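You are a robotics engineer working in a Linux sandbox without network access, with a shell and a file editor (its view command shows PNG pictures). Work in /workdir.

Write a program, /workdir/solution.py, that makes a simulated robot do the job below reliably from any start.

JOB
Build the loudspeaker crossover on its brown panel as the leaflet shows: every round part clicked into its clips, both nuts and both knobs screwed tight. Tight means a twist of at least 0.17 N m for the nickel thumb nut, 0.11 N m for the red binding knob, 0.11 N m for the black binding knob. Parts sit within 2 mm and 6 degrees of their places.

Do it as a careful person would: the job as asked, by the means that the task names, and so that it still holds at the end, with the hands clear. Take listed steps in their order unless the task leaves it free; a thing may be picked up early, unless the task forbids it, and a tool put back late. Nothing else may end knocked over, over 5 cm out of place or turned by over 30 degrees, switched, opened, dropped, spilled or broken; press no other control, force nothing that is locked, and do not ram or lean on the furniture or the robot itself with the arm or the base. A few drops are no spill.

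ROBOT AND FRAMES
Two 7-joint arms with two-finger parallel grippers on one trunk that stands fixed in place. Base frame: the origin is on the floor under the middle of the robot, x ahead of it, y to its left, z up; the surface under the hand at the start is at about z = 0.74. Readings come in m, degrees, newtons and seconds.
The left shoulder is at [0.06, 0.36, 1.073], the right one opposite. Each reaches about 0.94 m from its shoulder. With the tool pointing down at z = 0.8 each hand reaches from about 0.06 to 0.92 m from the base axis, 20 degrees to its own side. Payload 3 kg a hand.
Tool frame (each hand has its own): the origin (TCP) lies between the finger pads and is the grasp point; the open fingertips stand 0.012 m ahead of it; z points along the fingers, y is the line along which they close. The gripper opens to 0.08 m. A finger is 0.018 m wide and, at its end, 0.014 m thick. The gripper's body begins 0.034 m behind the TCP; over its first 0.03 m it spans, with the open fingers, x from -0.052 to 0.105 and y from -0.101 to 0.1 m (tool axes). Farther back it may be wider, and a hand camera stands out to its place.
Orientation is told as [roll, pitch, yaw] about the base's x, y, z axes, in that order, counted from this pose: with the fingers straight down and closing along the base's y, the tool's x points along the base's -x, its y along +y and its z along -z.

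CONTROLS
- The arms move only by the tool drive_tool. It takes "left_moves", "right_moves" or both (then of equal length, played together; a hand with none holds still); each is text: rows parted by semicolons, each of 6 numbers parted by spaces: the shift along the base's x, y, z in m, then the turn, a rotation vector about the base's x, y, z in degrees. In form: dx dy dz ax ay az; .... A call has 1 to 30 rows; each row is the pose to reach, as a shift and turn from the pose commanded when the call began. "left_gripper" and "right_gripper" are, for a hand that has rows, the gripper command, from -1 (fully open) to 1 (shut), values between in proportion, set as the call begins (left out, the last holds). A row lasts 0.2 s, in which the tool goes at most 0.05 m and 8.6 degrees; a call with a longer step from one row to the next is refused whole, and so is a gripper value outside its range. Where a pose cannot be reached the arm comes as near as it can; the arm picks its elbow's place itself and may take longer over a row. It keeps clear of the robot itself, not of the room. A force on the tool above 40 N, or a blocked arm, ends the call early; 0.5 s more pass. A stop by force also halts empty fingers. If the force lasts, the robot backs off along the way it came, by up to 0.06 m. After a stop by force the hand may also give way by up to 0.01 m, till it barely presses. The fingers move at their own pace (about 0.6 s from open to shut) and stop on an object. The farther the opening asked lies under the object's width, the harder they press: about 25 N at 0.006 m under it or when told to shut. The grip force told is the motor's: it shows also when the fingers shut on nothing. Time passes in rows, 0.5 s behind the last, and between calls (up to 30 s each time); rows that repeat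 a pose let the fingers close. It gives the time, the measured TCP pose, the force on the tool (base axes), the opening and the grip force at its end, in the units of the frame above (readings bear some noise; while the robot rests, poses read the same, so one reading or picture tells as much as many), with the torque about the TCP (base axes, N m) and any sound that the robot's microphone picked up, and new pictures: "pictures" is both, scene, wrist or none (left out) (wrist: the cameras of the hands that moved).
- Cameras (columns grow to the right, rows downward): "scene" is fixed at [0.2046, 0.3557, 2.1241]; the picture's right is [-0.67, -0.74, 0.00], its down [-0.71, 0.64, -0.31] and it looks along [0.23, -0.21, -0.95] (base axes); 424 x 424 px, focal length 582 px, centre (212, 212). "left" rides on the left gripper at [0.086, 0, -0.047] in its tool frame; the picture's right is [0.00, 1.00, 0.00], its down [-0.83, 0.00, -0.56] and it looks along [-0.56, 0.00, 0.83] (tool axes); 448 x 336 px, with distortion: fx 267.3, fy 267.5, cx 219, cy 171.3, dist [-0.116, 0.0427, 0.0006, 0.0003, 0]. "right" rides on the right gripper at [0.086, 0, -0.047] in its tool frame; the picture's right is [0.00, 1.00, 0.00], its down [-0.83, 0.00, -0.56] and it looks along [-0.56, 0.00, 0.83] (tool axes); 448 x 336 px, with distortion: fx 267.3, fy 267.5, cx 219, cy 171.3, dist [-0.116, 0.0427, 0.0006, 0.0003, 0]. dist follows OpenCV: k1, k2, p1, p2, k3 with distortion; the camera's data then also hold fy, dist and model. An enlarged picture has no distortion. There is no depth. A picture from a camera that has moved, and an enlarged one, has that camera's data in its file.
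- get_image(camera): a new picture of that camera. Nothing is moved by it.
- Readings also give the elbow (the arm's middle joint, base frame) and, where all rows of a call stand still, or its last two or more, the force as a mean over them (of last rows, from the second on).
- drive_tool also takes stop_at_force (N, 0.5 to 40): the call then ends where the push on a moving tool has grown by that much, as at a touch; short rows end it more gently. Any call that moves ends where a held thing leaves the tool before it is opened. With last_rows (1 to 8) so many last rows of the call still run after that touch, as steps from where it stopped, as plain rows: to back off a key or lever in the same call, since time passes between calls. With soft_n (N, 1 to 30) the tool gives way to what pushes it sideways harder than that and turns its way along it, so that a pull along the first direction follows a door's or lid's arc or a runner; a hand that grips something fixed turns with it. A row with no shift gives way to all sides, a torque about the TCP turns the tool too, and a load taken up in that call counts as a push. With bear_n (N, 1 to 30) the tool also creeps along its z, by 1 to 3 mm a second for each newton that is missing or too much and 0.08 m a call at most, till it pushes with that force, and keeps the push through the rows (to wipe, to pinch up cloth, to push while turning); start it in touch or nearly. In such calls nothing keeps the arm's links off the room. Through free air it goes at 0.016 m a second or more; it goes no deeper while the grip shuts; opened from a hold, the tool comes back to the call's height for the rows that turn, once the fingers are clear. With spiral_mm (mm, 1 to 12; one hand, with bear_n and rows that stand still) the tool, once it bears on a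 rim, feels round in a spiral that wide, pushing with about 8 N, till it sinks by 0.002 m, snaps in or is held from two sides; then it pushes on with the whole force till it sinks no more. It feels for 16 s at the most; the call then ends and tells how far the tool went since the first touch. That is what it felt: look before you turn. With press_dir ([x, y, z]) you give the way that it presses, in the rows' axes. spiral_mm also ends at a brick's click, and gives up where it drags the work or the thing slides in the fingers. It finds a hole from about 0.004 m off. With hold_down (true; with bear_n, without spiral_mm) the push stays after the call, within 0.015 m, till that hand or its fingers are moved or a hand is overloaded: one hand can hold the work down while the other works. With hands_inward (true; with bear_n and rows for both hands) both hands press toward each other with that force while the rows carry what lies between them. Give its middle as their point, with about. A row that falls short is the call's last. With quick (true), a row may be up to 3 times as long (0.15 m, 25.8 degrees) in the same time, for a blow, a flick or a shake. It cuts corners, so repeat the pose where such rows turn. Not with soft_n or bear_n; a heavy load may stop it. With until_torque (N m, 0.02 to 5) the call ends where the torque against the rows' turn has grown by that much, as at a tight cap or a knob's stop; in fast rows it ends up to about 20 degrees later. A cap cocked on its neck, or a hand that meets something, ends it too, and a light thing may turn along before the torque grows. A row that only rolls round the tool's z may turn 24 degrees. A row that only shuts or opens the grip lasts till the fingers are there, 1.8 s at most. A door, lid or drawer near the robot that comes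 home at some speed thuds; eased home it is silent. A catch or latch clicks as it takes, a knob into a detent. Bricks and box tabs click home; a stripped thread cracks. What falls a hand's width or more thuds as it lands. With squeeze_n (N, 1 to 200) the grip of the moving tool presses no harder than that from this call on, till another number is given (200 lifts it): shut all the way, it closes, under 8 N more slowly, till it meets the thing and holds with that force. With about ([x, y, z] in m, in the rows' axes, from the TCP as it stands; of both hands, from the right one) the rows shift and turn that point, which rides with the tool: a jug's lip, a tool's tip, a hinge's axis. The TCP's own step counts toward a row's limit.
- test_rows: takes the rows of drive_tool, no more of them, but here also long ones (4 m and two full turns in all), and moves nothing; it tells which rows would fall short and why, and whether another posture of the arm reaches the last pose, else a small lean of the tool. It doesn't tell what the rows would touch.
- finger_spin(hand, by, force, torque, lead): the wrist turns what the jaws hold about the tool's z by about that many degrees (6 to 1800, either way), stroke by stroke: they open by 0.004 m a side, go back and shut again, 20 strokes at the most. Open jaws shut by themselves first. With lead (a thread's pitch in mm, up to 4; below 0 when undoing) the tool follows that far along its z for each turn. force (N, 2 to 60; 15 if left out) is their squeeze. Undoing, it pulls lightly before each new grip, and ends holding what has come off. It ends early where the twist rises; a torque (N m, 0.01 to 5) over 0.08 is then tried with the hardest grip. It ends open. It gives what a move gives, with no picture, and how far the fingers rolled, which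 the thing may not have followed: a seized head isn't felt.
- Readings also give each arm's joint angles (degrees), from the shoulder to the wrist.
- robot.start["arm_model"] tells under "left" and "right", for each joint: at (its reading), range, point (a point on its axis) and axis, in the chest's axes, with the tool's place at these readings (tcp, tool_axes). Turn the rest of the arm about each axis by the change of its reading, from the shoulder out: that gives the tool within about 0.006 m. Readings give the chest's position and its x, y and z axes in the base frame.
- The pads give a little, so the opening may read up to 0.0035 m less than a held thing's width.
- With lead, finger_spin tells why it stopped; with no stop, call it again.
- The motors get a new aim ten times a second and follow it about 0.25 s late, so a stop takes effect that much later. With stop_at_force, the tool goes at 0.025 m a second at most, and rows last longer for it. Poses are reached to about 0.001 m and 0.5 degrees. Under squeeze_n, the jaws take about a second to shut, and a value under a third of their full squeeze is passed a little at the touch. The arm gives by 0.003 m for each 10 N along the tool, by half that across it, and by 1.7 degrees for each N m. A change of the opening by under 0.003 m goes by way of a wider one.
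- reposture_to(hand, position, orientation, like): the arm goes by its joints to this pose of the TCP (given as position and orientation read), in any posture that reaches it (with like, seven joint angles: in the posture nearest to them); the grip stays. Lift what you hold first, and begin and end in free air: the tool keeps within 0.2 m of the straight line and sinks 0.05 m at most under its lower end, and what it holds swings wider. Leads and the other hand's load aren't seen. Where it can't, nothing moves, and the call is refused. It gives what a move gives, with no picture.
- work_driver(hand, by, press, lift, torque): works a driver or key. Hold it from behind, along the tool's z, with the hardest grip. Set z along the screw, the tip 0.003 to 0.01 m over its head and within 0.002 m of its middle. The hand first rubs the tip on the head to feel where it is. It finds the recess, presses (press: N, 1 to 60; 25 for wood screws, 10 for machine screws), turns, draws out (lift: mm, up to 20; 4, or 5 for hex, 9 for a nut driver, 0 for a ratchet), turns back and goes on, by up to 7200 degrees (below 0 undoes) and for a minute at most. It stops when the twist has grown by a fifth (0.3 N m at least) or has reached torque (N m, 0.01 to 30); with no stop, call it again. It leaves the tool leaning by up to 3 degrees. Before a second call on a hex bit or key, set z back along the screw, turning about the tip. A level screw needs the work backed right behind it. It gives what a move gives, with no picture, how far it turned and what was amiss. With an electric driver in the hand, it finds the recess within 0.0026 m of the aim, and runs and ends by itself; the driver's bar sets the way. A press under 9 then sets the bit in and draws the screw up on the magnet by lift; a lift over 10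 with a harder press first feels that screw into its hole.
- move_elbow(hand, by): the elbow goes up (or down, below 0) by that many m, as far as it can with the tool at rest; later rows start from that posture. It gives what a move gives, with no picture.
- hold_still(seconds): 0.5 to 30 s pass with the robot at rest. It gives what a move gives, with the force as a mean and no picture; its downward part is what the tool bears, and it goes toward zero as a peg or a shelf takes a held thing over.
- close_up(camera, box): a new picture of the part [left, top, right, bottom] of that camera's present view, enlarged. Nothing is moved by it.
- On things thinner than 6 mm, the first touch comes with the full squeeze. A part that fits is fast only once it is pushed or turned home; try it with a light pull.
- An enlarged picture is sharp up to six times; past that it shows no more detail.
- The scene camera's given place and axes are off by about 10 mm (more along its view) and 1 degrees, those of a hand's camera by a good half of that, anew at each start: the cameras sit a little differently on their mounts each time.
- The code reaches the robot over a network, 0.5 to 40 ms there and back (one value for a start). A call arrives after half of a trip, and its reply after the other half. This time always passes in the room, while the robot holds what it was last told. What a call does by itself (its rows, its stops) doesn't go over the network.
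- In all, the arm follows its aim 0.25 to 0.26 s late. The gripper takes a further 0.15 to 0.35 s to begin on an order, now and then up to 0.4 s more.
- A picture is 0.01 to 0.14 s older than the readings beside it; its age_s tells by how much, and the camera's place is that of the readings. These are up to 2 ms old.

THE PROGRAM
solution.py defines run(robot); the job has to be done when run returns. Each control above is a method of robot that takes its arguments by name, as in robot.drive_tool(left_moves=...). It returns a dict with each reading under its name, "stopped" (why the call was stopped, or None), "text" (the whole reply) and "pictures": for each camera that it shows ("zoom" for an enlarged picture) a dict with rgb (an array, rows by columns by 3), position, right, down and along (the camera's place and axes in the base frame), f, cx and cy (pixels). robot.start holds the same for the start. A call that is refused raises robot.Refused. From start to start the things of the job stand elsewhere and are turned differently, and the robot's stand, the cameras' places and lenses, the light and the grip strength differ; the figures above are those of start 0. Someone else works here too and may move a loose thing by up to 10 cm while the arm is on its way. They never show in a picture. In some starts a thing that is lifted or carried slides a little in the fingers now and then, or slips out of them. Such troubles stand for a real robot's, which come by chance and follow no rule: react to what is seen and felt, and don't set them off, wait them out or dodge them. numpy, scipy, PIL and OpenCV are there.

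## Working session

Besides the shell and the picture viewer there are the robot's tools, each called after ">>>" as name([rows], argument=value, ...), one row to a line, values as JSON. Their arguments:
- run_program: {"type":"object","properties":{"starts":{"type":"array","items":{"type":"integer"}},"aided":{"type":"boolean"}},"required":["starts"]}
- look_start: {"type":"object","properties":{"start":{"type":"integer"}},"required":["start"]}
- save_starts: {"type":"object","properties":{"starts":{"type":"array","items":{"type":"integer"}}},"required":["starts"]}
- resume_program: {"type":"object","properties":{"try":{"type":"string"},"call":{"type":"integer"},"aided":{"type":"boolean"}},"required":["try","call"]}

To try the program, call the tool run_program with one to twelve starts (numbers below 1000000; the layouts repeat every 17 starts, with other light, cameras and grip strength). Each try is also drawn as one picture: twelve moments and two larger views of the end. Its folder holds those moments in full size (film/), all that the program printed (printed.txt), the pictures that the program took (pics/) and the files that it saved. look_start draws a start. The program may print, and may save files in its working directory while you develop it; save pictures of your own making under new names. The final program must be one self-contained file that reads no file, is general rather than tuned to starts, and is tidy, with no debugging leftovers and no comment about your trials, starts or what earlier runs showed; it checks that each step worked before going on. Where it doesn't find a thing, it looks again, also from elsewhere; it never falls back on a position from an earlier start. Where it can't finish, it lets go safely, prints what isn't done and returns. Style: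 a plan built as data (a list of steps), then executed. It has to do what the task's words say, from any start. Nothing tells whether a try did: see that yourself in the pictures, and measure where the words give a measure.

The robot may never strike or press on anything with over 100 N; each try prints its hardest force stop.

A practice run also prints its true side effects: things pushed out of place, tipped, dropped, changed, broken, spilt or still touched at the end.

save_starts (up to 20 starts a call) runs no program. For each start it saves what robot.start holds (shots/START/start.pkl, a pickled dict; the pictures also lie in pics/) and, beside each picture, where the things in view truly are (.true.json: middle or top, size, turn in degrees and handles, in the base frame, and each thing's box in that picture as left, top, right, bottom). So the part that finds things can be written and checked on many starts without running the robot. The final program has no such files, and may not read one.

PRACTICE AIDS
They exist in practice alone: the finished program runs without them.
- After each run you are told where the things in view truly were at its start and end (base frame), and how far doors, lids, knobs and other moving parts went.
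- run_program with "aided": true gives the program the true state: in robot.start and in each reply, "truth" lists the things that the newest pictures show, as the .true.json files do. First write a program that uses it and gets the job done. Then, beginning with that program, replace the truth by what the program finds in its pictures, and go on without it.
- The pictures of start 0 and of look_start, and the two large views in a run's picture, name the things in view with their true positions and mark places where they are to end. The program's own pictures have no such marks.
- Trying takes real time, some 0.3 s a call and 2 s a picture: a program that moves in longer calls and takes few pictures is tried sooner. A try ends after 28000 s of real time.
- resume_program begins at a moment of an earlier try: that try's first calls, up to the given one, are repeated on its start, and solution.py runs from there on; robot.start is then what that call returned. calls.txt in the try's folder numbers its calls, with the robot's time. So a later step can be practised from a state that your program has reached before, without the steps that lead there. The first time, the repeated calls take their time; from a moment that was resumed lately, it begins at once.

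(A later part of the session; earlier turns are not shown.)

>>> run_program(starts=[102,103,104,105,106,107,108,109,110])

```text
start 102: the program ran to its end; ended at 1552 s after 1441 calls; force stops 0; side effects: none; picture: runs/029_start102/film.png
truly, at the start (base frame, m): large air coil middle [0.677, -0.163, 0.765], turned -90.0 degrees; clamp disc middle [0.607, -0.163, 0.762], turned -90.0 degrees; small air coil middle [0.43, -0.216, 0.75], turned 150.0 degrees; clamp disc middle [0.607, -0.251, 0.762], turned -90.0 degrees; red post collar middle [0.511, -0.241, 0.756], turned 110.0 degrees; black post collar middle [0.795, -0.261, 0.744], turned 165.0 degrees; green power resistor middle [0.575, 0.411, 0.747], turned 48.0 degrees; blue film capacitor middle [0.752, 0.387, 0.748], turned -126.0 degrees; white speaker fuse middle [0.546, 0.295, 0.759], turned 112.0 degrees; yellow film capacitor middle [0.433, 0.229, 0.753], turned -109.0 degrees; red tweeter capacitor middle [0.742, 0.25, 0.75], turned 49.0 degrees; green power resistor middle [0.625, 0.397, 0.747], turned 60.0 degrees; iron-cored coil middle [0.71, 0.151, 0.752], turned 62.0 degrees; nickel thumb nut middle [0.69, 0.032, 0.747], turned 47.0 degrees; nickel thumb nut middle [0.472, -0.302, 0.747], turned 122.0 degrees; red binding knob middle [0.717, -0.301, 0.749], turned 81.0 degrees
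truly, at the end (base frame, m): large air coil middle [0.607, 0.126, 0.767], turned -70.0 degrees; clamp disc middle [0.607, 0.126, 0.782], turned -75.0 degrees; small air coil middle [0.609, 0.046, 0.764], turned 150.0 degrees; clamp disc middle [0.61, 0.046, 0.776], turned -86.0 degrees; red post collar middle [0.614, -0.022, 0.758], turned 119.0 degrees; black post collar middle [0.614, -0.068, 0.758], turned -178.0 degrees; green power resistor middle [0.568, -0.048, 0.766], turned 89.0 degrees; blue film capacitor middle [0.501, 0.04, 0.767], turned -91.0 degrees; white speaker fuse middle [0.494, -0.047, 0.766], turned 89.0 degrees; yellow film capacitor middle [0.546, 0.125, 0.772], turned -91.0 degrees; red tweeter capacitor middle [0.549, 0.039, 0.769], turned -91.0 degrees; green power resistor middle [0.531, -0.047, 0.766], turned 89.0 degrees; iron-cored coil middle [0.499, 0.126, 0.771], turned 89.0 degrees; nickel thumb nut middle [0.607, 0.126, 0.792], turned -141.0 degrees; nickel thumb nut middle [0.61, 0.046, 0.786], turned -98.0 degrees; red binding knob middle [0.615, -0.022, 0.771], turned 164.0 degrees
The white speaker fuse is in its clips.
The green power resistor is in its clips.
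The green power resistor is in its clips.
The blue film capacitor is in its clips.
The red tweeter capacitor is in its clips.
The iron-cored coil is in its clips.
The yellow film capacitor is in its clips.
The black post collar is down on its post.
The red post collar is down on its post.
The black binding knob is screwed tight.
The red binding knob is screwed tight.
The large air coil is down on its post.
The small air coil is down on its post.
The clamp disc is down on its post.
The clamp disc is down on its post.
The nickel thumb nut is screwed tight.
The nickel thumb nut is screwed tight.
The crossover is built.

start 103: the program ran to its end; ended at 1560 s after 1476 calls; force stops 0; side effects: none; picture: runs/029_start103/film.png
truly, at the start (base frame, m): large air coil middle [0.673, -0.197, 0.765], turned -151.0 degrees; clamp disc middle [0.607, -0.113, 0.762], turned -90.0 degrees; small air coil middle [0.743, -0.105, 0.75], turned 13.0 degrees; clamp disc middle [0.607, -0.201, 0.762], turned -90.0 degrees; red post collar middle [0.359, -0.087, 0.744], turned 0.0 degrees; black post collar middle [0.381, 0.139, 0.744], turned 171.0 degrees; green power resistor middle [0.41, 0.321, 0.747], turned 7.0 degrees; blue film capacitor middle [0.699, 0.127, 0.748], turned 30.0 degrees; white speaker fuse middle [0.725, 0.192, 0.747], turned -36.0 degrees; yellow film capacitor middle [0.593, 0.449, 0.753], turned 93.0 degrees; red tweeter capacitor middle [0.737, 0.319, 0.756], turned 169.0 degrees; green power resistor middle [0.663, 0.274, 0.759], turned -90.0 degrees; iron-cored coil middle [0.728, 0.387, 0.752], turned 91.0 degrees; nickel thumb nut middle [0.522, -0.264, 0.747], turned -165.0 degrees; nickel thumb nut middle [0.465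, -0.237, 0.75], turned -35.0 degrees; red binding knob middle [0.746, -0.015, 0.749], turned -60.0 degrees
truly, at the end (base frame, m): large air coil middle [0.609, 0.175, 0.767], turned -121.0 degrees; clamp disc middle [0.609, 0.175, 0.782], turned -121.0 degrees; small air coil middle [0.612, 0.095, 0.764], turned 14.0 degrees; clamp disc middle [0.612, 0.095, 0.776], turned -70.0 degrees; red post collar middle [0.617, 0.028, 0.758], turned 14.0 degrees; black post collar middle [0.617, -0.018, 0.758], turned 175.0 degrees; green power resistor middle [0.534, 0.002, 0.766], turned -90.0 degrees; blue film capacitor middle [0.504, 0.088, 0.767], turned 90.0 degrees; white speaker fuse middle [0.497, 0.003, 0.766], turned -90.0 degrees; yellow film capacitor middle [0.547, 0.174, 0.772], turned 90.0 degrees; red tweeter capacitor middle [0.552, 0.088, 0.769], turned 90.0 degrees; green power resistor middle [0.571, 0.001, 0.766], turned 90.0 degrees; nickel thumb nut middle [0.608, 0.176, 0.792], turned -55.0 degrees; nickel thumb nut middle [0.612, 0.096, 0.786], turned 144.0 degrees; red binding knob middle [0.617, 0.028, 0.771], turned 107.0 degrees; black binding knob middle [0.617, -0.018, 0.771], turned 40.0 degrees
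The white speaker fuse is in its clips.
The green power resistor is in its clips.
The green power resistor is in its clips.
The blue film capacitor is in its clips.
The red tweeter capacitor is in its clips.
The iron-cored coil is in its clips.
The yellow film capacitor is in its clips.
The black post collar is down on its post.
The red post collar is down on its post.
The black binding knob is screwed tight.
The red binding knob is screwed tight.
The large air coil is down on its post.
The small air coil is down on its post.
The clamp disc is down on its post.
The clamp disc is down on its post.
The nickel thumb nut is screwed tight.
The nickel thumb nut is screwed tight.
The crossover is built.

start 104: the program ran to its end; ended at 1650 s after 1553 calls; force stops 0; side effects: none; picture: runs/029_start104/film.png
truly, at the start (base frame, m): large air coil middle [0.69, -0.19, 0.765], turned -90.0 degrees; clamp disc middle [0.62, -0.191, 0.762], turned -90.0 degrees; small air coil middle [0.737, -0.075, 0.75], turned -125.0 degrees; clamp disc middle [0.621, -0.279, 0.762], turned -90.0 degrees; red post collar middle [0.572, -0.265, 0.756], turned -169.0 degrees; black post collar middle [0.385, 0.082, 0.744], turned 25.0 degrees; green power resistor middle [0.484, 0.295, 0.759], turned 143.0 degrees; blue film capacitor middle [0.724, 0.181, 0.748], turned -105.0 degrees; white speaker fuse middle [0.663, 0.411, 0.747], turned 40.0 degrees; yellow film capacitor middle [0.433, 0.211, 0.753], turned 117.0 degrees; red tweeter capacitor middle [0.593, 0.399, 0.75], turned -76.0 degrees; green power resistor middle [0.448, 0.398, 0.747], turned -78.0 degrees; iron-cored coil middle [0.733, 0.063, 0.752], turned -143.0 degrees; nickel thumb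 nut middle [0.445, -0.113, 0.747], turned -88.0 degrees; nickel thumb nut middle [0.694, -0.248, 0.759], turned -98.0 degrees; red binding knob middle [0.748, -0.319, 0.749], turned 78.0 degrees
truly, at the end (base frame, m): large air coil middle [0.604, 0.126, 0.767], turned -175.0 degrees; clamp disc middle [0.604, 0.126, 0.782], turned -70.0 degrees; small air coil middle [0.607, 0.046, 0.764], turned -121.0 degrees; clamp disc middle [0.607, 0.046, 0.776], turned -48.0 degrees; black post collar middle [0.611, -0.068, 0.758], turned -89.0 degrees; green power resistor middle [0.566, -0.048, 0.766], turned 89.0 degrees; blue film capacitor middle [0.499, 0.04, 0.767], turned -91.0 degrees; white speaker fuse middle [0.492, -0.046, 0.766], turned -91.0 degrees; yellow film capacitor middle [0.544, 0.125, 0.772], turned 89.0 degrees; red tweeter capacitor middle [0.547, 0.039, 0.769], turned -91.0 degrees; green power resistor middle [0.529, -0.047, 0.766], turned -91.0 degrees; iron-cored coil middle [0.497, 0.126, 0.771], turned -91.0 degrees; nickel thumb nut middle [0.605, 0.126, 0.792], turned 103.0 degrees; nickel thumb nut middle [0.607, 0.046, 0.786], turned -13.0 degrees; red binding knob middle [0.612, -0.022, 0.771], turned 39.0 degrees; black binding knob middle [0.611, -0.068, 0.771], turned 162.0 degrees
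Trying again: the left arm lost what it held.
The white speaker fuse is in its clips.
The green power resistor is in its clips.
The green power resistor is in its clips.
The blue film capacitor is in its clips.
The red tweeter capacitor is in its clips.
The iron-cored coil is in its clips.
The yellow film capacitor is in its clips.
Trying again: the black post collar is not where it was seen.
The black post collar is down on its post.
The red post collar is down on its post.
The black binding knob is screwed tight.
The red binding knob is screwed tight.
The large air coil is down on its post.
The small air coil is down on its post.
The clamp disc is down on its post.
The clamp disc is down on its post.
The nickel thumb nut is screwed tight.
The nickel thumb nut is screwed tight.
The crossover is built.

start 105: the program ran to its end; ended at 1512 s after 1464 calls; force stops 0; side effects: none; picture: runs/029_start105/film.png
truly, at the start (base frame, m): large air coil middle [0.766, 0.025, 0.753], turned -54.0 degrees; clamp disc middle [0.657, -0.063, 0.762], turned -90.0 degrees; small air coil middle [0.777, 0.113, 0.75], turned -155.0 degrees; clamp disc middle [0.657, -0.151, 0.762], turned -90.0 degrees; red post collar middle [0.422, 0.008, 0.744], turned 136.0 degrees; black post collar middle [0.766, 0.196, 0.744], turned 122.0 degrees; green power resistor middle [0.482, 0.198, 0.747], turned -59.0 degrees; blue film capacitor middle [0.601, 0.516, 0.748], turned -24.0 degrees; white speaker fuse middle [0.488, 0.38, 0.747], turned 18.0 degrees; yellow film capacitor middle [0.743, 0.503, 0.753], turned -106.0 degrees; red tweeter capacitor middle [0.813, 0.461, 0.75], turned 122.0 degrees; green power resistor middle [0.54, 0.429, 0.759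], turned -145.0 degrees; iron-cored coil middle [0.745, 0.317, 0.764], turned -48.0 degrees; nickel thumb nut middle [0.546, -0.087, 0.759], turned 172.0 degrees; nickel thumb nut middle [0.795, -0.126, 0.747], turned 147.0 degrees; red binding knob middle [0.529, -0.218, 0.749], turned -124.0 degrees
truly, at the end (base frame, m): large air coil middle [0.654, 0.226, 0.767], turned -24.0 degrees; clamp disc middle [0.654, 0.226, 0.782], turned -41.0 degrees; small air coil middle [0.657, 0.147, 0.764], turned -155.0 degrees; clamp disc middle [0.657, 0.146, 0.776], turned -90.0 degrees; black post collar middle [0.661, 0.033, 0.758], turned 151.0 degrees; green power resistor middle [0.579, 0.053, 0.766], turned -91.0 degrees; blue film capacitor middle [0.549, 0.139, 0.767], turned 89.0 degrees; white speaker fuse middle [0.542, 0.054, 0.766], turned -91.0 degrees; yellow film capacitor middle [0.593, 0.225, 0.772], turned -91.0 degrees; red tweeter capacitor middle [0.597, 0.139, 0.769], turned 89.0 degrees; green power resistor middle [0.616, 0.052, 0.766], turned -91.0 degrees; iron-cored coil middle [0.546, 0.226, 0.771], turned -91.0 degrees; nickel thumb nut middle [0.654, 0.226, 0.792], turned -103.0 degrees; nickel thumb nut middle [0.657, 0.146, 0.786], turned -16.0 degrees; red binding knob middle [0.662, 0.078, 0.771], turned 9.0 degrees; black binding knob middle [0.662, 0.032, 0.771], turned -105.0 degrees
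The white speaker fuse is in its clips.
The green power resistor is in its clips.
Trying again: the fingers met something beside the green power resistor.
The green power resistor is in its clips.
The blue film capacitor is in its clips.
The red tweeter capacitor is in its clips.
The iron-cored coil is in its clips.
The yellow film capacitor is in its clips.
The black post collar is down on its post.
The red post collar is down on its post.
The black binding knob is screwed tight.
The red binding knob is screwed tight.
The large air coil is down on its post.
The small air coil is down on its post.
The clamp disc is down on its post.
The clamp disc is down on its post.
The nickel thumb nut is screwed tight.
The nickel thumb nut is screwed tight.
The crossover is built.

start 106: the program ran to its end; ended at 1507 s after 1471 calls; force stops 0; side effects: none; picture: runs/029_start106/film.png
truly, at the start (base frame, m): large air coil middle [0.712, -0.104, 0.765], turned 29.0 degrees; clamp disc middle [0.607, -0.113, 0.762], turned -90.0 degrees; small air coil middle [0.518, -0.102, 0.762], turned 125.0 degrees; clamp disc middle [0.607, -0.201, 0.762], turned -90.0 degrees; red post collar middle [0.412, -0.121, 0.744], turned -155.0 degrees; black post collar middle [0.42, 0.09, 0.744], turned 4.0 degrees; green power resistor middle [0.754, 0.299, 0.747], turned -108.0 degrees; blue film capacitor middle [0.566, 0.451, 0.748], turned 149.0 degrees; white speaker fuse middle [0.408, 0.209, 0.747], turned -64.0 degrees; yellow film capacitor middle [0.686, 0.042, 0.753], turned 179.0 degrees; red tweeter capacitor middle [0.697, 0.25, 0.762], turned 36.0 degrees; green power resistor middle [0.431, 0.139, 0.747], turned -18.0 degrees; iron-cored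 coil middle [0.719, 0.165, 0.752], turned 51.0 degrees; nickel thumb nut middle [0.71, 0.086, 0.747], turned -68.0 degrees; nickel thumb nut middle [0.704, -0.015, 0.747], turned 114.0 degrees; red binding knob middle [0.473, -0.265, 0.749], turned 33.0 degrees
truly, at the end (base frame, m): large air coil middle [0.604, 0.176, 0.767], turned -36.0 degrees; clamp disc middle [0.604, 0.176, 0.782], turned -95.0 degrees; small air coil middle [0.608, 0.096, 0.764], turned -20.0 degrees; clamp disc middle [0.608, 0.097, 0.776], turned -90.0 degrees; red post collar middle [0.614, 0.028, 0.758], turned -157.0 degrees; black post collar middle [0.614, -0.018, 0.758], turned 22.0 degrees; green power resistor middle [0.568, 0.002, 0.766], turned 90.0 degrees; blue film capacitor middle [0.5, 0.088, 0.767], turned 90.0 degrees; white speaker fuse middle [0.494, 0.003, 0.766], turned -90.0 degrees; yellow film capacitor middle [0.544, 0.174, 0.772], turned 90.0 degrees; red tweeter capacitor middle [0.548, 0.088, 0.769], turned 90.0 degrees; green power resistor middle [0.531, 0.003, 0.766], turned -90.0 degrees; iron-cored coil middle [0.497, 0.175, 0.771], turned -90.0 degrees; nickel thumb nut middle [0.605, 0.176, 0.792], turned -16.0 degrees; nickel thumb nut middle [0.608, 0.096, 0.786], turned -175.0 degrees; red binding knob middle [0.614, 0.028, 0.771], turned 125.0 degrees
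The white speaker fuse is in its clips.
The green power resistor is in its clips.
The green power resistor is in its clips.
The blue film capacitor is in its clips.
The red tweeter capacitor is in its clips.
Trying again: the left arm lost what it held.
The iron-cored coil is in its clips.
The yellow film capacitor is in its clips.
Trying again: the black post collar is not where it was seen.
The black post collar is down on its post.
The red post collar is down on its post.
The black binding knob is screwed tight.
The red binding knob is screwed tight.
The large air coil is down on its post.
The small air coil is down on its post.
The clamp disc is down on its post.
The clamp disc is down on its post.
The nickel thumb nut is screwed tight.
The nickel thumb nut is screwed tight.
The crossover is built.

start 107: the program ran to its end; ended at 1577 s after 1491 calls; force stops 0; side effects: none; picture: runs/029_start107/film.png
truly, at the start (base frame, m): large air coil middle [0.455, -0.05, 0.753], turned 163.0 degrees; clamp disc middle [0.657, -0.163, 0.762], turned -90.0 degrees; small air coil middle [0.785, -0.21, 0.756], turned 142.0 degrees; clamp disc middle [0.657, -0.251, 0.762], turned -90.0 degrees; red post collar middle [0.78, -0.088, 0.744], turned 4.0 degrees; black post collar middle [0.42, -0.142, 0.744], turned 174.0 degrees; green power resistor middle [0.737, 0.271, 0.759], turned -41.0 degrees; blue film capacitor middle [0.634, 0.338, 0.76], turned -138.0 degrees; white speaker fuse middle [0.499, 0.363, 0.747], turned 172.0 degrees; yellow film capacitor middle [0.733, 0.056, 0.753], turned 104.0 degrees; red tweeter capacitor middle [0.767, 0.152, 0.75], turned -128.0 degrees; green power resistor middle [0.793, -0.007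, 0.747], turned 71.0 degrees; iron-cored coil middle [0.705, 0.42, 0.752], turned 143.0 degrees; nickel thumb nut middle [0.672, -0.314, 0.747], turned 77.0 degrees; nickel thumb nut middle [0.578, -0.24, 0.759], turned -95.0 degrees; red binding knob middle [0.538, -0.299, 0.749], turned -84.0 degrees
truly, at the end (base frame, m): large air coil middle [0.655, 0.126, 0.767], turned 158.0 degrees; clamp disc middle [0.655, 0.126, 0.782], turned -90.0 degrees; small air coil middle [0.658, 0.046, 0.764], turned 139.0 degrees; clamp disc middle [0.658, 0.046, 0.776], turned -90.0 degrees; red post collar middle [0.663, -0.022, 0.758], turned 5.0 degrees; black post collar middle [0.662, -0.067, 0.758], turned 178.0 degrees; green power resistor middle [0.617, -0.048, 0.766], turned 89.0 degrees; blue film capacitor middle [0.55, 0.04, 0.767], turned -91.0 degrees; white speaker fuse middle [0.543, -0.047, 0.766], turned 89.0 degrees; yellow film capacitor middle [0.594, 0.125, 0.772], turned 89.0 degrees; red tweeter capacitor middle [0.598, 0.038, 0.769], turned -91.0 degrees; green power resistor middle [0.58, -0.047, 0.766], turned 89.0 degrees; iron-cored coil middle [0.547, 0.126, 0.771], turned 89.0 degrees; nickel thumb nut middle [0.655, 0.126, 0.792], turned -165.0 degrees; nickel thumb nut middle [0.658, 0.046, 0.786], turned 89.0 degrees; red binding knob middle [0.663, -0.022, 0.771], turned 33.0 degrees
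The white speaker fuse is in its clips.
The green power resistor is in its clips.
The green power resistor is in its clips.
The blue film capacitor is in its clips.
The red tweeter capacitor is in its clips.
The iron-cored coil is in its clips.
The yellow film capacitor is in its clips.
The black post collar is down on its post.
The red post collar is down on its post.
The black binding knob is screwed tight.
The red binding knob is screwed tight.
The large air coil is down on its post.
The small air coil is down on its post.
The clamp disc is down on its post.
The clamp disc is down on its post.
The nickel thumb nut is screwed tight.
The nickel thumb nut is screwed tight.
The crossover is built.

start 108: the program ran to its end; ended at 1451 s after 1398 calls; force stops 0; side effects: none; picture: runs/029_start108/film.png
truly, at the start (base frame, m): large air coil middle [0.543, -0.209, 0.763], turned 90.0 degrees; clamp disc middle [0.654, -0.075, 0.762], turned -91.0 degrees; small air coil middle [0.742, -0.017, 0.757], turned -148.0 degrees; clamp disc middle [0.652, -0.163, 0.762], turned -91.0 degrees; red post collar middle [0.789, 0.119, 0.744], turned -114.0 degrees; black post collar middle [0.602, -0.079, 0.756], turned 8.0 degrees; green power resistor middle [0.48, 0.377, 0.747], turned 44.0 degrees; blue film capacitor middle [0.739, 0.136, 0.748], turned 83.0 degrees; white speaker fuse middle [0.689, 0.495, 0.747], turned 176.0 degrees; yellow film capacitor middle [0.754, 0.225, 0.753], turned -78.0 degrees; red tweeter capacitor middle [0.48, 0.428, 0.75], turned -137.0 degrees; green power resistor middle [0.796, 0.371, 0.747], turned -53.0 degrees; iron-cored coil middle [0.79, 0.508, 0.752], turned 12.0 degrees; nickel thumb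 nut middle [0.464, -0.102, 0.747], turned 38.0 degrees; nickel thumb nut middle [0.811, -0.19, 0.747], turned 91.0 degrees; red binding knob middle [0.481, 0.119, 0.749], turned 60.0 degrees
truly, at the end (base frame, m): large air coil middle [0.656, 0.228, 0.767], turned 124.0 degrees; clamp disc middle [0.655, 0.228, 0.782], turned -96.0 degrees; small air coil middle [0.659, 0.147, 0.764], turned -71.0 degrees; clamp disc middle [0.659, 0.147, 0.776], turned -122.0 degrees; red post collar middle [0.664, 0.08, 0.758], turned -112.0 degrees; black post collar middle [0.664, 0.034, 0.758], turned 130.0 degrees; blue film capacitor middle [0.551, 0.139, 0.767], turned 90.0 degrees; yellow film capacitor middle [0.595, 0.226, 0.772], turned -90.0 degrees; red tweeter capacitor middle [0.599, 0.14, 0.769], turned 90.0 degrees; green power resistor middle [0.582, 0.053, 0.766], turned -90.0 degrees; nickel thumb nut middle [0.659, 0.147, 0.786], turned -68.0 degrees; black binding knob middle [0.665, 0.033, 0.771], turned -24.0 degrees; brass thumb nut middle [0.553, 0.563, 0.759], turned -90.0 degrees; brass thumb nut middle [0.553, 0.617, 0.759], turned -90.0 degrees; brass thumb nut middle [0.607, 0.617, 0.759], turned -90.0 degrees; grey capacitor carrier middle [0.643, 0.382, 0.754], turned -90.0 degrees
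The white speaker fuse is in its clips.
The green power resistor is in its clips.
The green power resistor is in its clips.
The blue film capacitor is in its clips.
The red tweeter capacitor is in its clips.
The iron-cored coil is in its clips.
The yellow film capacitor is in its clips.
Trying again: the black post collar is not where it was seen.
The black post collar is down on its post.
The red post collar is down on its post.
The black binding knob is screwed tight.
The red binding knob is screwed tight.
The large air coil is down on its post.
The small air coil is down on its post.
The clamp disc is down on its post.
The clamp disc is down on its post.
The nickel thumb nut is screwed tight.
The nickel thumb nut is screwed tight.
The crossover is built.

start 109: the program ran to its end; ended at 1643 s after 1514 calls; force stops 0; side effects: none; picture: runs/029_start109/film.png
truly, at the start (base frame, m): large air coil middle [0.754, -0.008, 0.753], turned 133.0 degrees; clamp disc middle [0.65, -0.209, 0.762], turned -91.0 degrees; small air coil middle [0.805, -0.314, 0.75], turned -151.0 degrees; clamp disc middle [0.648, -0.297, 0.762], turned -91.0 degrees; red post collar middle [0.799, -0.166, 0.744], turned -135.0 degrees; black post collar middle [0.792, -0.1, 0.744], turned -48.0 degrees; green power resistor middle [0.512, 0.266, 0.747], turned -126.0 degrees; blue film capacitor middle [0.489, 0.046, 0.748], turned -149.0 degrees; white speaker fuse middle [0.622, 0.326, 0.754], turned 106.0 degrees; yellow film capacitor middle [0.489, 0.344, 0.753], turned -42.0 degrees; red tweeter capacitor middle [0.796, 0.128, 0.75], turned 117.0 degrees; green power resistor middle [0.724, -0.107, 0.747], turned 115.0 degrees; iron-cored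 coil middle [0.726, 0.361, 0.752], turned -131.0 degrees; nickel thumb nut middle [0.699, -0.37, 0.747], turned 163.0 degrees; nickel thumb nut middle [0.603, -0.227, 0.759], turned -72.0 degrees; red binding knob middle [0.481, -0.323, 0.749], turned 24.0 degrees
truly, at the end (base frame, m): large air coil middle [0.657, 0.076, 0.767], turned 129.0 degrees; clamp disc middle [0.656, 0.076, 0.782], turned -132.0 degrees; small air coil middle [0.659, -0.004, 0.764], turned -151.0 degrees; clamp disc middle [0.659, -0.003, 0.776], turned -91.0 degrees; red post collar middle [0.664, -0.072, 0.758], turned -141.0 degrees; black post collar middle [0.663, -0.118, 0.758], turned -29.0 degrees; green power resistor middle [0.618, -0.097, 0.766], turned 89.0 degrees; white speaker fuse middle [0.544, -0.097, 0.766], turned 89.0 degrees; yellow film capacitor middle [0.595, 0.075, 0.772], turned -91.0 degrees; red tweeter capacitor middle [0.599, -0.011, 0.769], turned 89.0 degrees; green power resistor middle [0.581, -0.096, 0.766], turned 89.0 degrees; nickel thumb nut middle [0.659, -0.004, 0.786], turned -92.0 degrees; nickel thumb nut middle [0.657, 0.076, 0.792], turned 137.0 degrees; red binding knob middle [0.664, -0.072, 0.771], turned -151.0 degrees; black binding knob middle [0.664, -0.118, 0.771], turned 12.0 degrees; brass thumb nut middle [0.553, 0.467, 0.759], turned -90.0 degrees
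The white speaker fuse is in its clips.
The green power resistor is in its clips.
Trying again: the fingers met something beside the green power resistor.
The green power resistor is in its clips.
The blue film capacitor is in its clips.
The red tweeter capacitor is in its clips.
The iron-cored coil is in its clips.
The yellow film capacitor is in its clips.
The black post collar is down on its post.
The red post collar is down on its post.
The black binding knob is screwed tight.
The red binding knob is screwed tight.
The large air coil is down on its post.
The small air coil is down on its post.
The clamp disc is down on its post.
The clamp disc is down on its post.
The nickel thumb nut is screwed tight.
The nickel thumb nut is screwed tight.
The crossover is built.

start 110: the program ran to its end; ended at 1546 s after 1499 calls; force stops 0; side effects: none; picture: runs/029_start110/film.png
truly, at the start (base frame, m): large air coil middle [0.465, -0.151, 0.753], turned -177.0 degrees; clamp disc middle [0.654, -0.131, 0.762], turned -91.0 degrees; small air coil middle [0.711, -0.112, 0.762], turned 177.0 degrees; clamp disc middle [0.652, -0.219, 0.762], turned -91.0 degrees; red post collar middle [0.766, 0.066, 0.744], turned -45.0 degrees; black post collar middle [0.718, -0.177, 0.756], turned 30.0 degrees; green power resistor middle [0.827, 0.369, 0.747], turned -82.0 degrees; blue film capacitor middle [0.58, 0.381, 0.76], turned -85.0 degrees; white speaker fuse middle [0.679, 0.447, 0.747], turned 159.0 degrees; yellow film capacitor middle [0.456, 0.218, 0.753], turned 96.0 degrees; red tweeter capacitor middle [0.727, 0.205, 0.75], turned -115.0 degrees; green power resistor middle [0.501, 0.415, 0.747], turned 69.0 degrees; iron-cored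 coil middle [0.74, 0.128, 0.752], turned -133.0 degrees; nickel thumb nut middle [0.816, -0.189, 0.747], turned 118.0 degrees; nickel thumb nut middle [0.47, 0.078, 0.747], turned 172.0 degrees; red binding knob middle [0.798, -0.253, 0.749], turned 76.0 degrees
truly, at the end (base frame, m): large air coil middle [0.655, 0.176, 0.767], turned -177.0 degrees; clamp disc middle [0.655, 0.176, 0.782], turned -96.0 degrees; small air coil middle [0.657, 0.096, 0.764], turned -164.0 degrees; clamp disc middle [0.657, 0.096, 0.776], turned -73.0 degrees; red post collar middle [0.662, 0.028, 0.758], turned -26.0 degrees; black post collar middle [0.662, -0.018, 0.758], turned -87.0 degrees; green power resistor middle [0.579, 0.003, 0.766], turned -91.0 degrees; blue film capacitor middle [0.55, 0.089, 0.767], turned -91.0 degrees; white speaker fuse middle [0.542, 0.004, 0.766], turned 89.0 degrees; yellow film capacitor middle [0.594, 0.175, 0.772], turned 89.0 degrees; red tweeter capacitor middle [0.598, 0.089, 0.769], turned -91.0 degrees; green power resistor middle [0.616, 0.002, 0.766], turned 89.0 degrees; iron-cored coil middle [0.547, 0.176, 0.771], turned -91.0 degrees; nickel thumb nut middle [0.658, 0.096, 0.786], turned -46.0 degrees; red binding knob middle [0.663, 0.028, 0.771], turned -55.0 degrees; black binding knob middle [0.662, -0.018, 0.771], turned -92.0 degrees
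The white speaker fuse is in its clips.
Trying again: the green power resistor is not where it was seen.
The green power resistor is in its clips.
The green power resistor is in its clips.
The blue film capacitor is in its clips.
The red tweeter capacitor is in its clips.
The iron-cored coil is in its clips.
The yellow film capacitor is in its clips.
The black post collar is down on its post.
The red post collar is down on its post.
The black binding knob is screwed tight.
The red binding knob is screwed tight.
The large air coil is down on its post.
The small air coil is down on its post.
The clamp disc is down on its post.
The clamp disc is down on its post.
The nickel thumb nut is screwed tight.
The nickel thumb nut is screwed tight.
The crossover is built.
```

```bash
cd /workdir
for d in runs/029_*; do echo "$d snaps $(grep -a -c "snap'\]\?$\|heard.*snap" $d/log.txt) clips-with-snap $(grep -a ' clip ' $d/log.txt | grep -a -c snap) inspectTrue $(grep -a -c 'inspect .* True' $d/log.txt) False $(grep -a -c 'inspect .* False' $d/log.txt) | $(grep -a tighten $d/log.txt | awk '{printf "%s:%s:%s ", $3,$4,substr($5,1,1)}') grip $(grep -a -m1 tighten $d/log.txt | awk '{print $7}') other sounds: $(grep -a -o "heard: [a-z, ]*" $d/log.txt | sort | uniq -c | tr '\n' ' ' | tr -s ' ')"; done; grep -a -h "Traceback\|REFUSED" runs/029_*/log.txt | head
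```

```text
runs/029_start102 snaps 14 clips-with-snap 7 inspectTrue 17 False 0 | 2.0:32:T 2.0:47:T 2.0:82:F 1.15:8:T 2.0:80:F 1.15:20:T  grip 27.8 other sounds:  7 heard: snap 
runs/029_start103 snaps 14 clips-with-snap 7 inspectTrue 17 False 0 | 2.0:82:F 1.15:2:T 2.0:79:F 1.15:7:T 2.0:83:F 1.15:10:T 2.0:81:F 1.15:11:T  grip 22.9 other sounds:  1 heard: pop 7 heard: snap 
runs/029_start104 snaps 14 clips-with-snap 7 inspectTrue 17 False 0 | 2.0:12:T 2.0:34:T 2.0:64:T 2.0:29:T  grip 31.6 other sounds:  7 heard: snap 
runs/029_start105 snaps 14 clips-with-snap 7 inspectTrue 17 False 0 | 2.0:-11:T 2.0:14:T 2.0:-33:T 2.0:28:T  grip 37.9 other sounds:  7 heard: snap 
runs/029_start106 snaps 14 clips-with-snap 7 inspectTrue 17 False 0 | 2.0:17:T 2.0:79:F 1.15:0:T 2.0:-29:T 2.0:-31:T  grip 29.9 other sounds:  7 heard: snap 
runs/029_start107 snaps 14 clips-with-snap 7 inspectTrue 17 False 0 | 2.0:12:T 2.0:11:T 2.0:55:T 2.0:23:T  grip 36.9 other sounds:  7 heard: snap 
runs/029_start108 snaps 14 clips-with-snap 7 inspectTrue 17 False 0 | 2.0:-20:T 2.0:-8:T 2.0:-28:T 2.0:23:T  grip 29.0 other sounds:  7 heard: snap 
runs/029_start109 snaps 14 clips-with-snap 7 inspectTrue 17 False 0 | 2.0:81:F 1.15:17:T 2.0:78:F 1.15:27:F 2.0:79:F 1.15:1:T 2.0:83:F 1.15:2:T 2.0:80:F 1.15:1:T  grip 21.9 other sounds:  7 heard: snap 
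runs/029_start110 snaps 14 clips-with-snap 7 inspectTrue 17 False 0 | 2.0:16:T 2.0:16:T 2.0:-22:T 2.0:26:T  grip 33.2 other sounds:  1 heard: pop 7 heard: snap 
```

View /workdir/runs/029_start108/film.png

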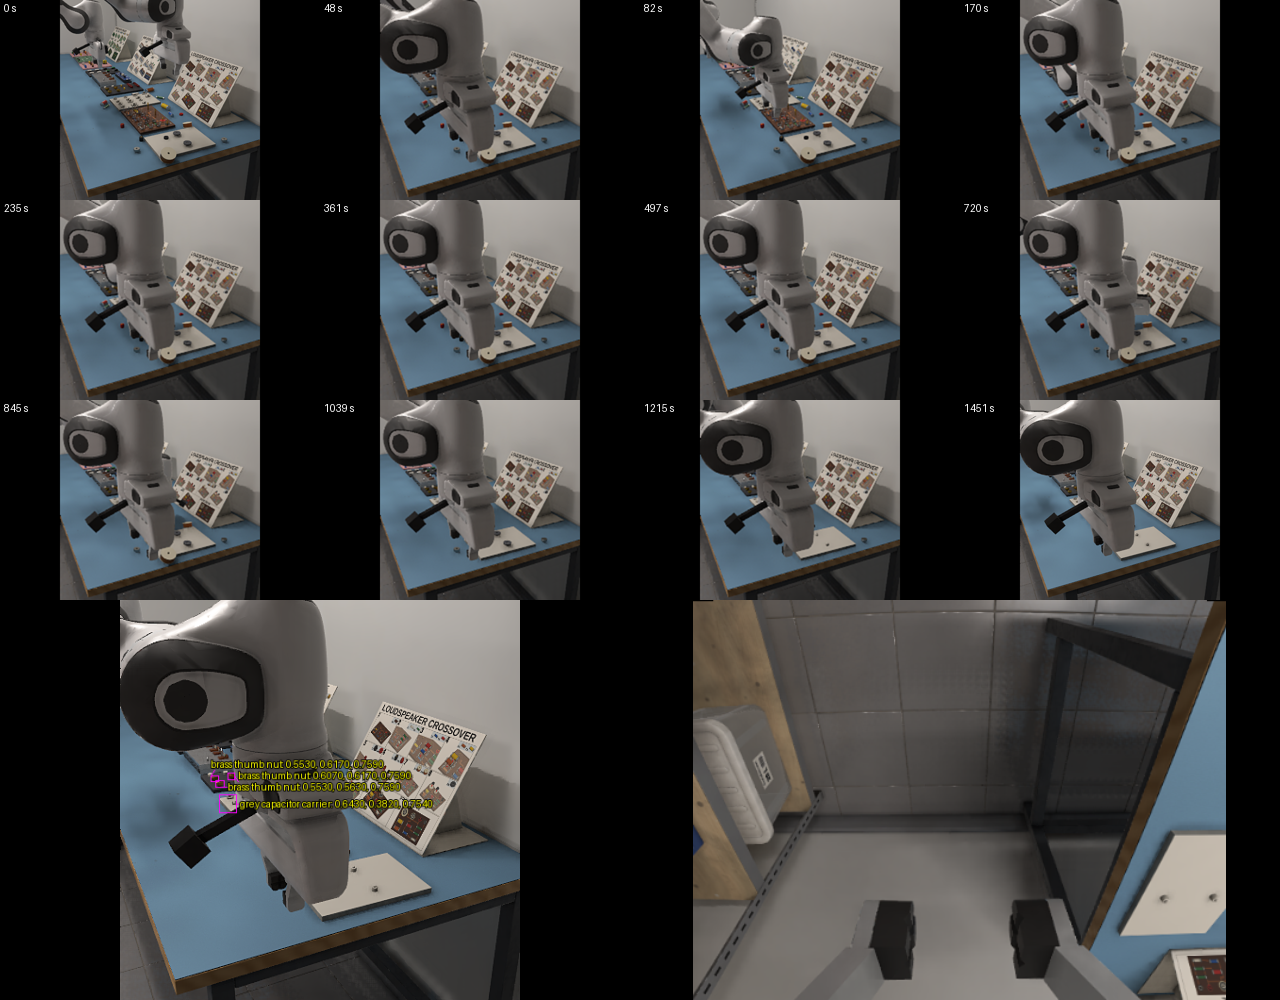

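```bash
cd /workdir; for s in 103 110; do grep -a -B5 -A1 "heard: pop" runs/029_start$s/log.txt | cut -c1-150; echo; done; for s in 104 105 106 108 109 110; do echo "== $s"; grep -a -B3 -A3 "TROUBLE" runs/029_start$s/log.txt | grep -a -v "stop:" | sed 's/array//g; s/np.float64//g' | cut -c1-170; done
```

```text
533/448 track 101 [-0.4 -0.1  0.  -1.3] 
534/448 hold 0.87 [ 0.6 -0.4 10.3] skew -0.4 was [ 0.5 -0.4 10.1] w 0.0234 
537/450 hold 0.87 [ 0.5 -0.2  9.9] skew -0.4 was [ 0.6 -0.4 10.3] w 0.0233 
547/463    drive_tool ['heard: snap'] snap
549/466 clip [0.2 0.2 0.6] [-2.52  1.54 14.99] ['snap']
551/468    drive_tool ['heard: pop'] pop
558/474 look iron-cored coil 0.77 moved [0.3 0.4 0.2] [0.01 1.   0.01] 

576/472 track 80 [0.1 0.3 0.  0.6] 
577/472 hold 0.82 [-4.2  0.1  2.6] skew -0.8 was [-3.9  0.   2.3] w 0.0228 
581/476 hold 0.82 [-4.4  0.3  2.6] skew -1.1 was [-4.2  0.1  2.6] w 0.0228 
591/487    drive_tool ['heard: snap'] snap
594/491 clip [ 0.  -1.2  0. ] [-3.53  0.02 13.28] ['snap']
596/495    drive_tool ['heard: pop'] pop
603/501 look iron-cored coil 0.82 moved [-0.6 -0.5 -0. ] [0.   1.   0.01] 

== 104
231/156 down False [-0.4 -0.2  0.2] [ 0.5  0.6 -0.6]
235/161 hold 0.73 [0.1 0.1 6.2] skew -0.6 was [ 0.  -0.   6.6] w 0.0132 
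237/164 TROUBLE the left arm lost what it held 
258/177 search white speaker fuse [0.5795 0.1867 0.74  ] (([0.6217, 0.3214, 0.7587]), ([ 0.9963, -0.0859,  0.0082]), (0.6415793895721436))
258/177 grasp left cost 14.2 [0.6216 0.3214 0.7667] [-0. -0.  0.] -95.0 held [-0. -0.  8.]
264/188 look white speaker fuse 0.8 moved [-0.2 -0.   0.4] [ 1.   -0.09 -0.  ] 
--
697/609 grasp left cost 5.4 [0.385  0.082  0.7544] [-1. -2.  0.] -33.0 held [ 0.   0.  10.8]
705/616 look black post collar 0.05 moved [-0.6  0.   0.7] [-0.02  0.02  1.  ] 
724/627 search black post collar [0.3853 0.0819 0.7436] (([0.314 , 0.0406, 0.7434]), ([-0.0281,  0.0062,  0.9996]), (0.7762649655342102))
724/627 TROUBLE the black post collar is not where it was seen 
725/631 grasp right cost 5.7 [0.3137 0.0407 0.7542] [-0. -2.  0.] 167.0 held [-0.  -0.  10.8]
728/638 unwind [-60.6 -49.9  34.9 163.8  29.6  63.7 -50.4] [ 15.2   3.2   2.9 132.4  -0.3  44.4  18.3] [ 0.5498 -0.1997  0.96  ]
735/644 look black post collar 0.84 moved [0.2 0.2 1.1] [0.05 0.01 1.  ] 
== 105
337/254 look green power resistor 0.82 moved [ 0.1 -0.1  0.7] [ 0.82  0.57 -0.01] 
343/261 down True [-1.4  1.1 -5.9] [ 0.2 -0.5  0.5]
343/261 TROUBLE the fingers met something beside the green power resistor 
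344/262 grasp left cost 17.8 [0.5393 0.4294 0.7662] [ 0. -0.  0.] -85.0 held [0. 0. 7.]
351/270 look green power resistor 0.78 moved [ 0.2 -0.3 -0.5] [0.82 0.58 0.01] 
356/276 down False [ 1.3 -0.6  0.2] [-0.2  0.4  0.2]
== 106
516/423 down False [-0.1  0.   0.1] [-0.1 -0.3  0. ]
520/427 hold 0.8 [ 0.8 -0.2  2.1] skew 0.0 was [ 0.1 -0.   2.9] w 0.0228 
522/430 TROUBLE the left arm lost what it held 
543/442 search iron-cored coil [0.5167 0.1747 0.74  ] (([0.631 , 0.1652, 0.7659]), ([-0.4025, -0.9154, -0.0028]), (0.676863317489624))
543/442 grasp left cost 13.2 [0.631  0.1652 0.7689] [ 0. -0.  0.] -24.0 held [ 0. -0.  3.]
549/452 look iron-cored coil 0.68 moved [-0.3 -0.1  0.5] [-0.4  -0.91 -0.  ] 
--
674/575 grasp left cost 4.9 [0.4191 0.0899 0.7545] [-1. -1.  0.] -63.0 held [ 0.  -0.  10.8]
682/582 look black post collar 0.05 moved [37.6  1.  19.7] [-0.72  0.14 -0.68] 
701/594 search black post collar [0.4193 0.0896 0.7437] (([0.3853, 0.0141, 0.7439]), ([-0.0155,  0.0086,  0.9998]), (0.7894766330718994))
701/594 TROUBLE the black post collar is not where it was seen 
702/599 grasp left cost 3.9 [0.3851 0.0142 0.754 ] [-0. -1.  0.] -29.0 held [-0.   0.  10.1]
708/605 look black post collar 0.87 moved [0.3 0.3 0. ] [-0.02  0.04  1.  ] 
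713/610 down False [0.  0.4 0.4] [-0.2  0.1 -0.3]
== 108
604/498 grasp left cost 4.6 [ 0.6017 -0.0791  0.7664] [-0.  1.  0.] -10.0 held [ 0.  -0.  10.1]
611/506 look black post collar 0.02 moved [-0.4  0.6 -0.1] [-0.03  0.02  1.  ] 
631/519 search black post collar [ 0.6016 -0.0792  0.7563] (([ 0.5627, -0.148 ,  0.756 ]), ([-0.0211,  0.0073,  0.9998]), (0.7630169987678528))
631/519 TROUBLE the black post collar is not where it was seen 
632/525 grasp left cost 4.8 [ 0.5625 -0.1479  0.7668] [-0. -1.  0.] -149.0 held [-0.  -0.  10.8]
638/532 look black post collar 0.83 moved [1.5 0.3 1. ] [0.02 0.02 1.  ] 
644/538 down False [0.  0.  0.5] [-0.1 -0.8 -0.5]
== 109
335/270 look green power resistor 0.7 moved [-0.2 -0.2  0.2] [-0.6 -0.8 -0. ] 
339/276 down True [  1.6  -0.1 -10.2] [0.6 0.  0.1]
339/276 TROUBLE the fingers met something beside the green power resistor 
340/277 grasp left cost 16.0 [0.5094 0.2631 0.7549] [ 0. -0.  0.] 53.0 held [-4.  0.  8.]
348/285 look green power resistor 0.79 moved [ 0.3 -0.   0. ] [-0.6  -0.8   0.01] 
352/290 down False [-0.4  0.3  0. ] [0.1 0.7 0.4]
== 110
272/194 grasp left cost 2.9 [0.8266 0.3691 0.7542] [-0. -0.  0.] -82.0 held [-0.  0.  7.]
280/203 look green power resistor 0.46 moved [-29.4 -44.4   0.1] [ 0.51 -0.86 -0.01] 
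299/213 search green power resistor [0.8266 0.369  0.7472] (([0.7971, 0.3245, 0.7469]), ([ 0.5119, -0.8591,  0.0001]), (0.6849431991577148))
299/213 TROUBLE the green power resistor is not where it was seen 
300/216 grasp left cost 4.2 [0.7971 0.3245 0.7539] [-0. -0.  0.] -59.0 held [-0.  0.  7.]
306/222 look green power resistor 0.79 moved [0.2 0.1 0.1] [ 0.52 -0.86 -0.01] 
311/228 down False [ 0.2  0.4 -0.9] [-0.1  0.  -0.3]
```

```bash
cd /workdir; grep -a -c "heard: .*pop" runs/*/log.txt | grep -v ":0"; grep -a -l "pop" runs/*/printed.txt; echo; awk '($1>=538 && $1<=553) || (/^ /&&f) {print} {f=($1>=537 && $1<=553)||(/^ /&&f)}' runs/029_start103/moves.txt | sed 's/\[[^]]*\] \[[^]]*\] None/None/' | cut -c1-250; echo; awk '($1>=588 && $1<=598) || (/^ /&&f) {print} {f=($1>=588 && $1<=598)||(/^ /&&f)}' runs/029_start110/moves.txt | sed 's/\[[^]]*\] \[[^]]*\] None/None/' | cut -c1-250
```

```text
runs/021_start9/log.txt:1
runs/026_start52/log.txt:1
runs/029_start103/log.txt:1
runs/029_start110/log.txt:1

538 451.3 l 1 [-0.0006 -0.0008 -0.0026  0.     -0.      0.    ] {} -> [0.4985, 0.1749, 0.8034] [-0.2, -0.6, -90.2] [-0.5, 0.6, -1.0] 0.0 0.0233 23.3 None []
539 452.4 l 3 [0. 0. 0. 0. 0. 0.] {} -> [0.4985, 0.175, 0.8031] [-0.2, -0.6, -90.2] [-0.5, -0.6, -1.7] -0.02 0.0233 22.7 None []
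    press [ 0.5 -0.1 28.2] [0. 0. 0.] [0.02, -0.01, -0.02] 0.0233 []
540 453.7 l 4 [-0.0004  0.     -0.003   0.     -0.      0.    ] {} -> [0.4982, 0.1743, 0.7999] [-0.2, -0.6, -90.2] [0.2, -0.6, -1.5] 0.0 0.0233 23.2 None []
    press [ 0.2 -0.8 25. ] [ 0.4 -0.4 -0.1] [-0.02, -0.04, 0.0] 0.0233 []
541 455.0 l 4 [-0.      0.0006 -0.003   0.     -0.      0.    ] {} -> [0.498, 0.1755, 0.7971] [-0.2, -0.6, -90.2] [-1.2, -0.1, -1.1] 0.01 0.0233 23.9 None []
    press [-0.   0.4 22.2] [-0.3 -0.2 -0.5] [0.02, 0.0, 0.01] 0.0233 []
542 456.3 l 4 [ 0.     -0.0003 -0.003   0.     -0.      0.    ] {} -> [0.4982, 0.1755, 0.7938] [-0.2, -0.6, -90.2] [-0.2, -0.4, -0.7] -0.03 0.0233 22.6 None []
    press [ 0.2  0.4 18.9] [ 0.1 -0.5  0.1] [-0.03, 0.02, -0.03] 0.0233 []
543 457.6 l 4 [-0.     -0.0003 -0.003   0.     -0.      0.    ] {} -> [0.4977, 0.1742, 0.7906] [-0.2, -0.6, -90.2] [-0.2, -1.5, -2.5] 0.0 0.0233 23.7 None []
    press [-0.3 -0.9 15.7] [-0.1  0.1  0. ] [-0.01, 0.01, 0.0] 0.0233 []
544 459.0 l 4 [ 0.      0.0007 -0.003   0.     -0.      0.    ] {} -> [0.4977, 0.1752, 0.7882] [-0.2, -0.6, -90.2] [-0.1, 0.1, -1.1] 0.0 0.0233 23.0 None []
    press [-0.3  0.1 13.3] [ 0.  -0.4 -0.1] [0.03, -0.01, 0.0] 0.0233 []
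545 460.3 l 4 [ 0.    -0.    -0.003  0.    -0.     0.   ] {} -> [0.4978, 0.1754, 0.7854] [-0.2, -0.6, -90.1] [1.1, -0.4, -1.4] -0.01 0.0233 22.8 None []
    press [-0.2  0.3 10.5] [ 0.7 -0.2  0.2] [0.02, 0.01, -0.01] 0.0233 []
546 461.6 l 4 [ 0.    -0.    -0.003  0.    -0.     0.   ] {} -> [0.4981, 0.1755, 0.783] [-0.2, -0.6, -90.2] [1.1, -0.2, -1.5] 0.0 0.0233 23.2 None []
    press [0.1 0.4 8.1] [ 0.  -0.2  0.3] [0.03, 0.04, 0.0] 0.0233 []
547 462.9 l 4 [-0.     -0.0003 -0.003   0.     -0.      0.    ] {} -> [0.4982, 0.1753, 0.7815] [-0.2, -0.6, -90.2] [-0.6, 0.0, 3.0] 0.02 0.0233 23.6 None ['heard: snap']
    press [0.2 0.2 6.6] [-1.3 -0.2  4.2] [-0.12, 0.01, 0.02] 0.0233 ['snap']
548 464.2 l 4 [ 0.     0.    -0.003  0.     0.     0.   ] {} -> [0.4982, 0.1752, 0.7815] [-0.1, -0.6, -90.2] [-2.4, 1.5, 11.2] -0.02 0.0233 22.7 None []
    press [0.2 0.1 6.6] [-3.6  1.2 11.9] [-0.02, 0.04, -0.02] 0.0233 ['snap']
549 465.5 l 4 [-0.0007  0.0003 -0.0011  0.      0.      0.    ] {} -> [0.4982, 0.1753, 0.7815] [0.0, -0.6, -90.2] [-2.8, 1.8, 15.3] -0.02 0.0233 22.8 None []
    press [0.2 0.2 6.6] [-2.5  1.3 16.1] [-0.02, 0.06, -0.02] 0.0233 ['snap']
550 466.8 l 4 [-0.0004  0.0002  0.0048  0.      0.      0.    ] {} -> [0.4981, 0.1752, 0.7815] [0.0, -0.6, -90.2] [2.5, -0.4, 2.0] 0.01 0.0233 22.9 None []
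551 467.9 l 1 [0. 0. 0. 0. 0. 0.] {'left_gripper': 0.22999999999999998} -> [0.4969, 0.1757, 0.7805] [0.0, -0.6, -90.2] [-0.4, -1.0, 0.0] -0.01 0.0311 0.0 None ['heard: pop']
552 469.1 l 3 [0.     0.0004 0.035  0.     0.     0.    ] {} -> [0.4963, 0.1761, 0.8143] [0.0, -0.6, -90.2] [-1.0, -0.1, 0.0] 0.0 0.0311 0.1 None []
553 470.7 l 2 [ 0.0467 -0.0006  0.0336  0.1697 -0.0004  0.109 ] {'left_gripper': 0.25} -> [0.5424, 0.1763, 0.8497] [0.0, -0.1, -90.3] [-0.2, 0.5, 1.3] -0.01 0.0301 0.0 None []

588 483.5 l 4 [-0.0005  0.0004 -0.003   0.      0.      0.    ] {} -> [0.5474, 0.1808, 0.7839] [0.3, -1.2, -90.4] [0.1, 0.4, -1.5] -0.01 0.0228 32.4 None []
    press [-0.3 -0.  16.4] [ 0.  -0.2  0.3] [0.03, 0.02, -0.01] 0.0228 []
589 484.8 l 4 [ 0.     0.    -0.003  0.     0.     0.   ] {} -> [0.5476, 0.181, 0.781] [0.3, -1.2, -90.4] [0.9, -0.4, -1.7] -0.01 0.0228 33.4 None []
    press [-0.1  0.2 13.5] [ 0.3 -0.3  0.1] [0.0, 0.01, -0.01] 0.0228 []
590 486.1 l 4 [ 0.    -0.    -0.003  0.     0.     0.   ] {} -> [0.5483, 0.1801, 0.7777] [0.3, -1.2, -90.4] [-0.6, 0.8, -2.0] 0.02 0.0228 33.0 None []
    press [ 0.6 -0.7 10.2] [ 0.2 -0.1  0.2] [-0.01, 0.02, 0.02] 0.0228 []
591 487.4 l 4 [-0.0005  0.0006 -0.003   0.      0.      0.    ] {} -> [0.5477, 0.1796, 0.7735] [0.3, -1.2, -90.3] [-1.6, 0.4, -0.2] 0.11 0.0228 33.0 None ['heard: snap']
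    press [ 0.  -1.2  6. ] [ 0.4 -0.5 -0.6] [0.21, 0.02, 0.11] 0.0228 ['snap']
592 488.8 l 4 [-0.     0.001 -0.003  0.     0.     0.   ] {} -> [0.5477, 0.1796, 0.7735] [0.3, -1.2, -90.3] [0.8, -2.7, -0.4] 0.19 0.0228 33.0 None []
    press [ 0.  -1.2  6. ] [-0.8 -3.3  2.6] [0.02, 0.04, 0.19] 0.0228 ['snap']
593 490.1 l 4 [-0.0002 -0.0007 -0.003   0.      0.      0.    ] {} -> [0.5477, 0.1796, 0.7735] [0.3, -1.2, -90.3] [-3.3, -1.2, 9.2] 0.13 0.0228 32.9 None []
    press [ 0.  -1.2  6. ] [-3.3 -2.6  9.9] [0.15, 0.1, 0.13] 0.0228 ['snap']
594 491.4 l 4 [-0.0007 -0.0005 -0.0017  0.      0.      0.    ] {} -> [0.5477, 0.1796, 0.7735] [0.3, -1.2, -90.3] [-3.7, -0.1, 13.1] 0.14 0.0228 33.1 None []
    press [ 0.  -1.2  6. ] [-3.4 -0.2 14.5] [0.14, 0.11, 0.14] 0.0228 ['snap']
595 492.7 l 4 [-0.0005 -0.      0.0043  0.      0.      0.    ] {} -> [0.5477, 0.1796, 0.7735] [0.4, -1.1, -90.3] [5.8, -0.7, 0.2] 0.21 0.0228 32.5 None []
596 494.7 l 1 [0. 0. 0. 0. 0. 0.] {'left_gripper': 0.24250000000000005} -> [0.5477, 0.1796, 0.7735] [0.3, -1.1, -90.3] [-0.4, 0.4, -0.2] 0.01 0.0299 0.1 None ['heard: pop']
597 495.8 l 3 [-0.0002  0.0007  0.035   0.      0.      0.    ] {} -> [0.5456, 0.1819, 0.8074] [0.3, -1.1, -90.3] [-0.2, 0.2, -0.9] 0.0 0.0299 0.1 None []
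598 496.8 l 2 [-0.0429  0.0004  0.0331 -0.0183  0.3     0.1122] {'left_gripper': 0.25} -> [0.5036, 0.1816, 0.8382] [0.2, -0.9, -90.3] [-0.1, 0.4, -0.7] 0.01 0.0299 0.0 None []
```

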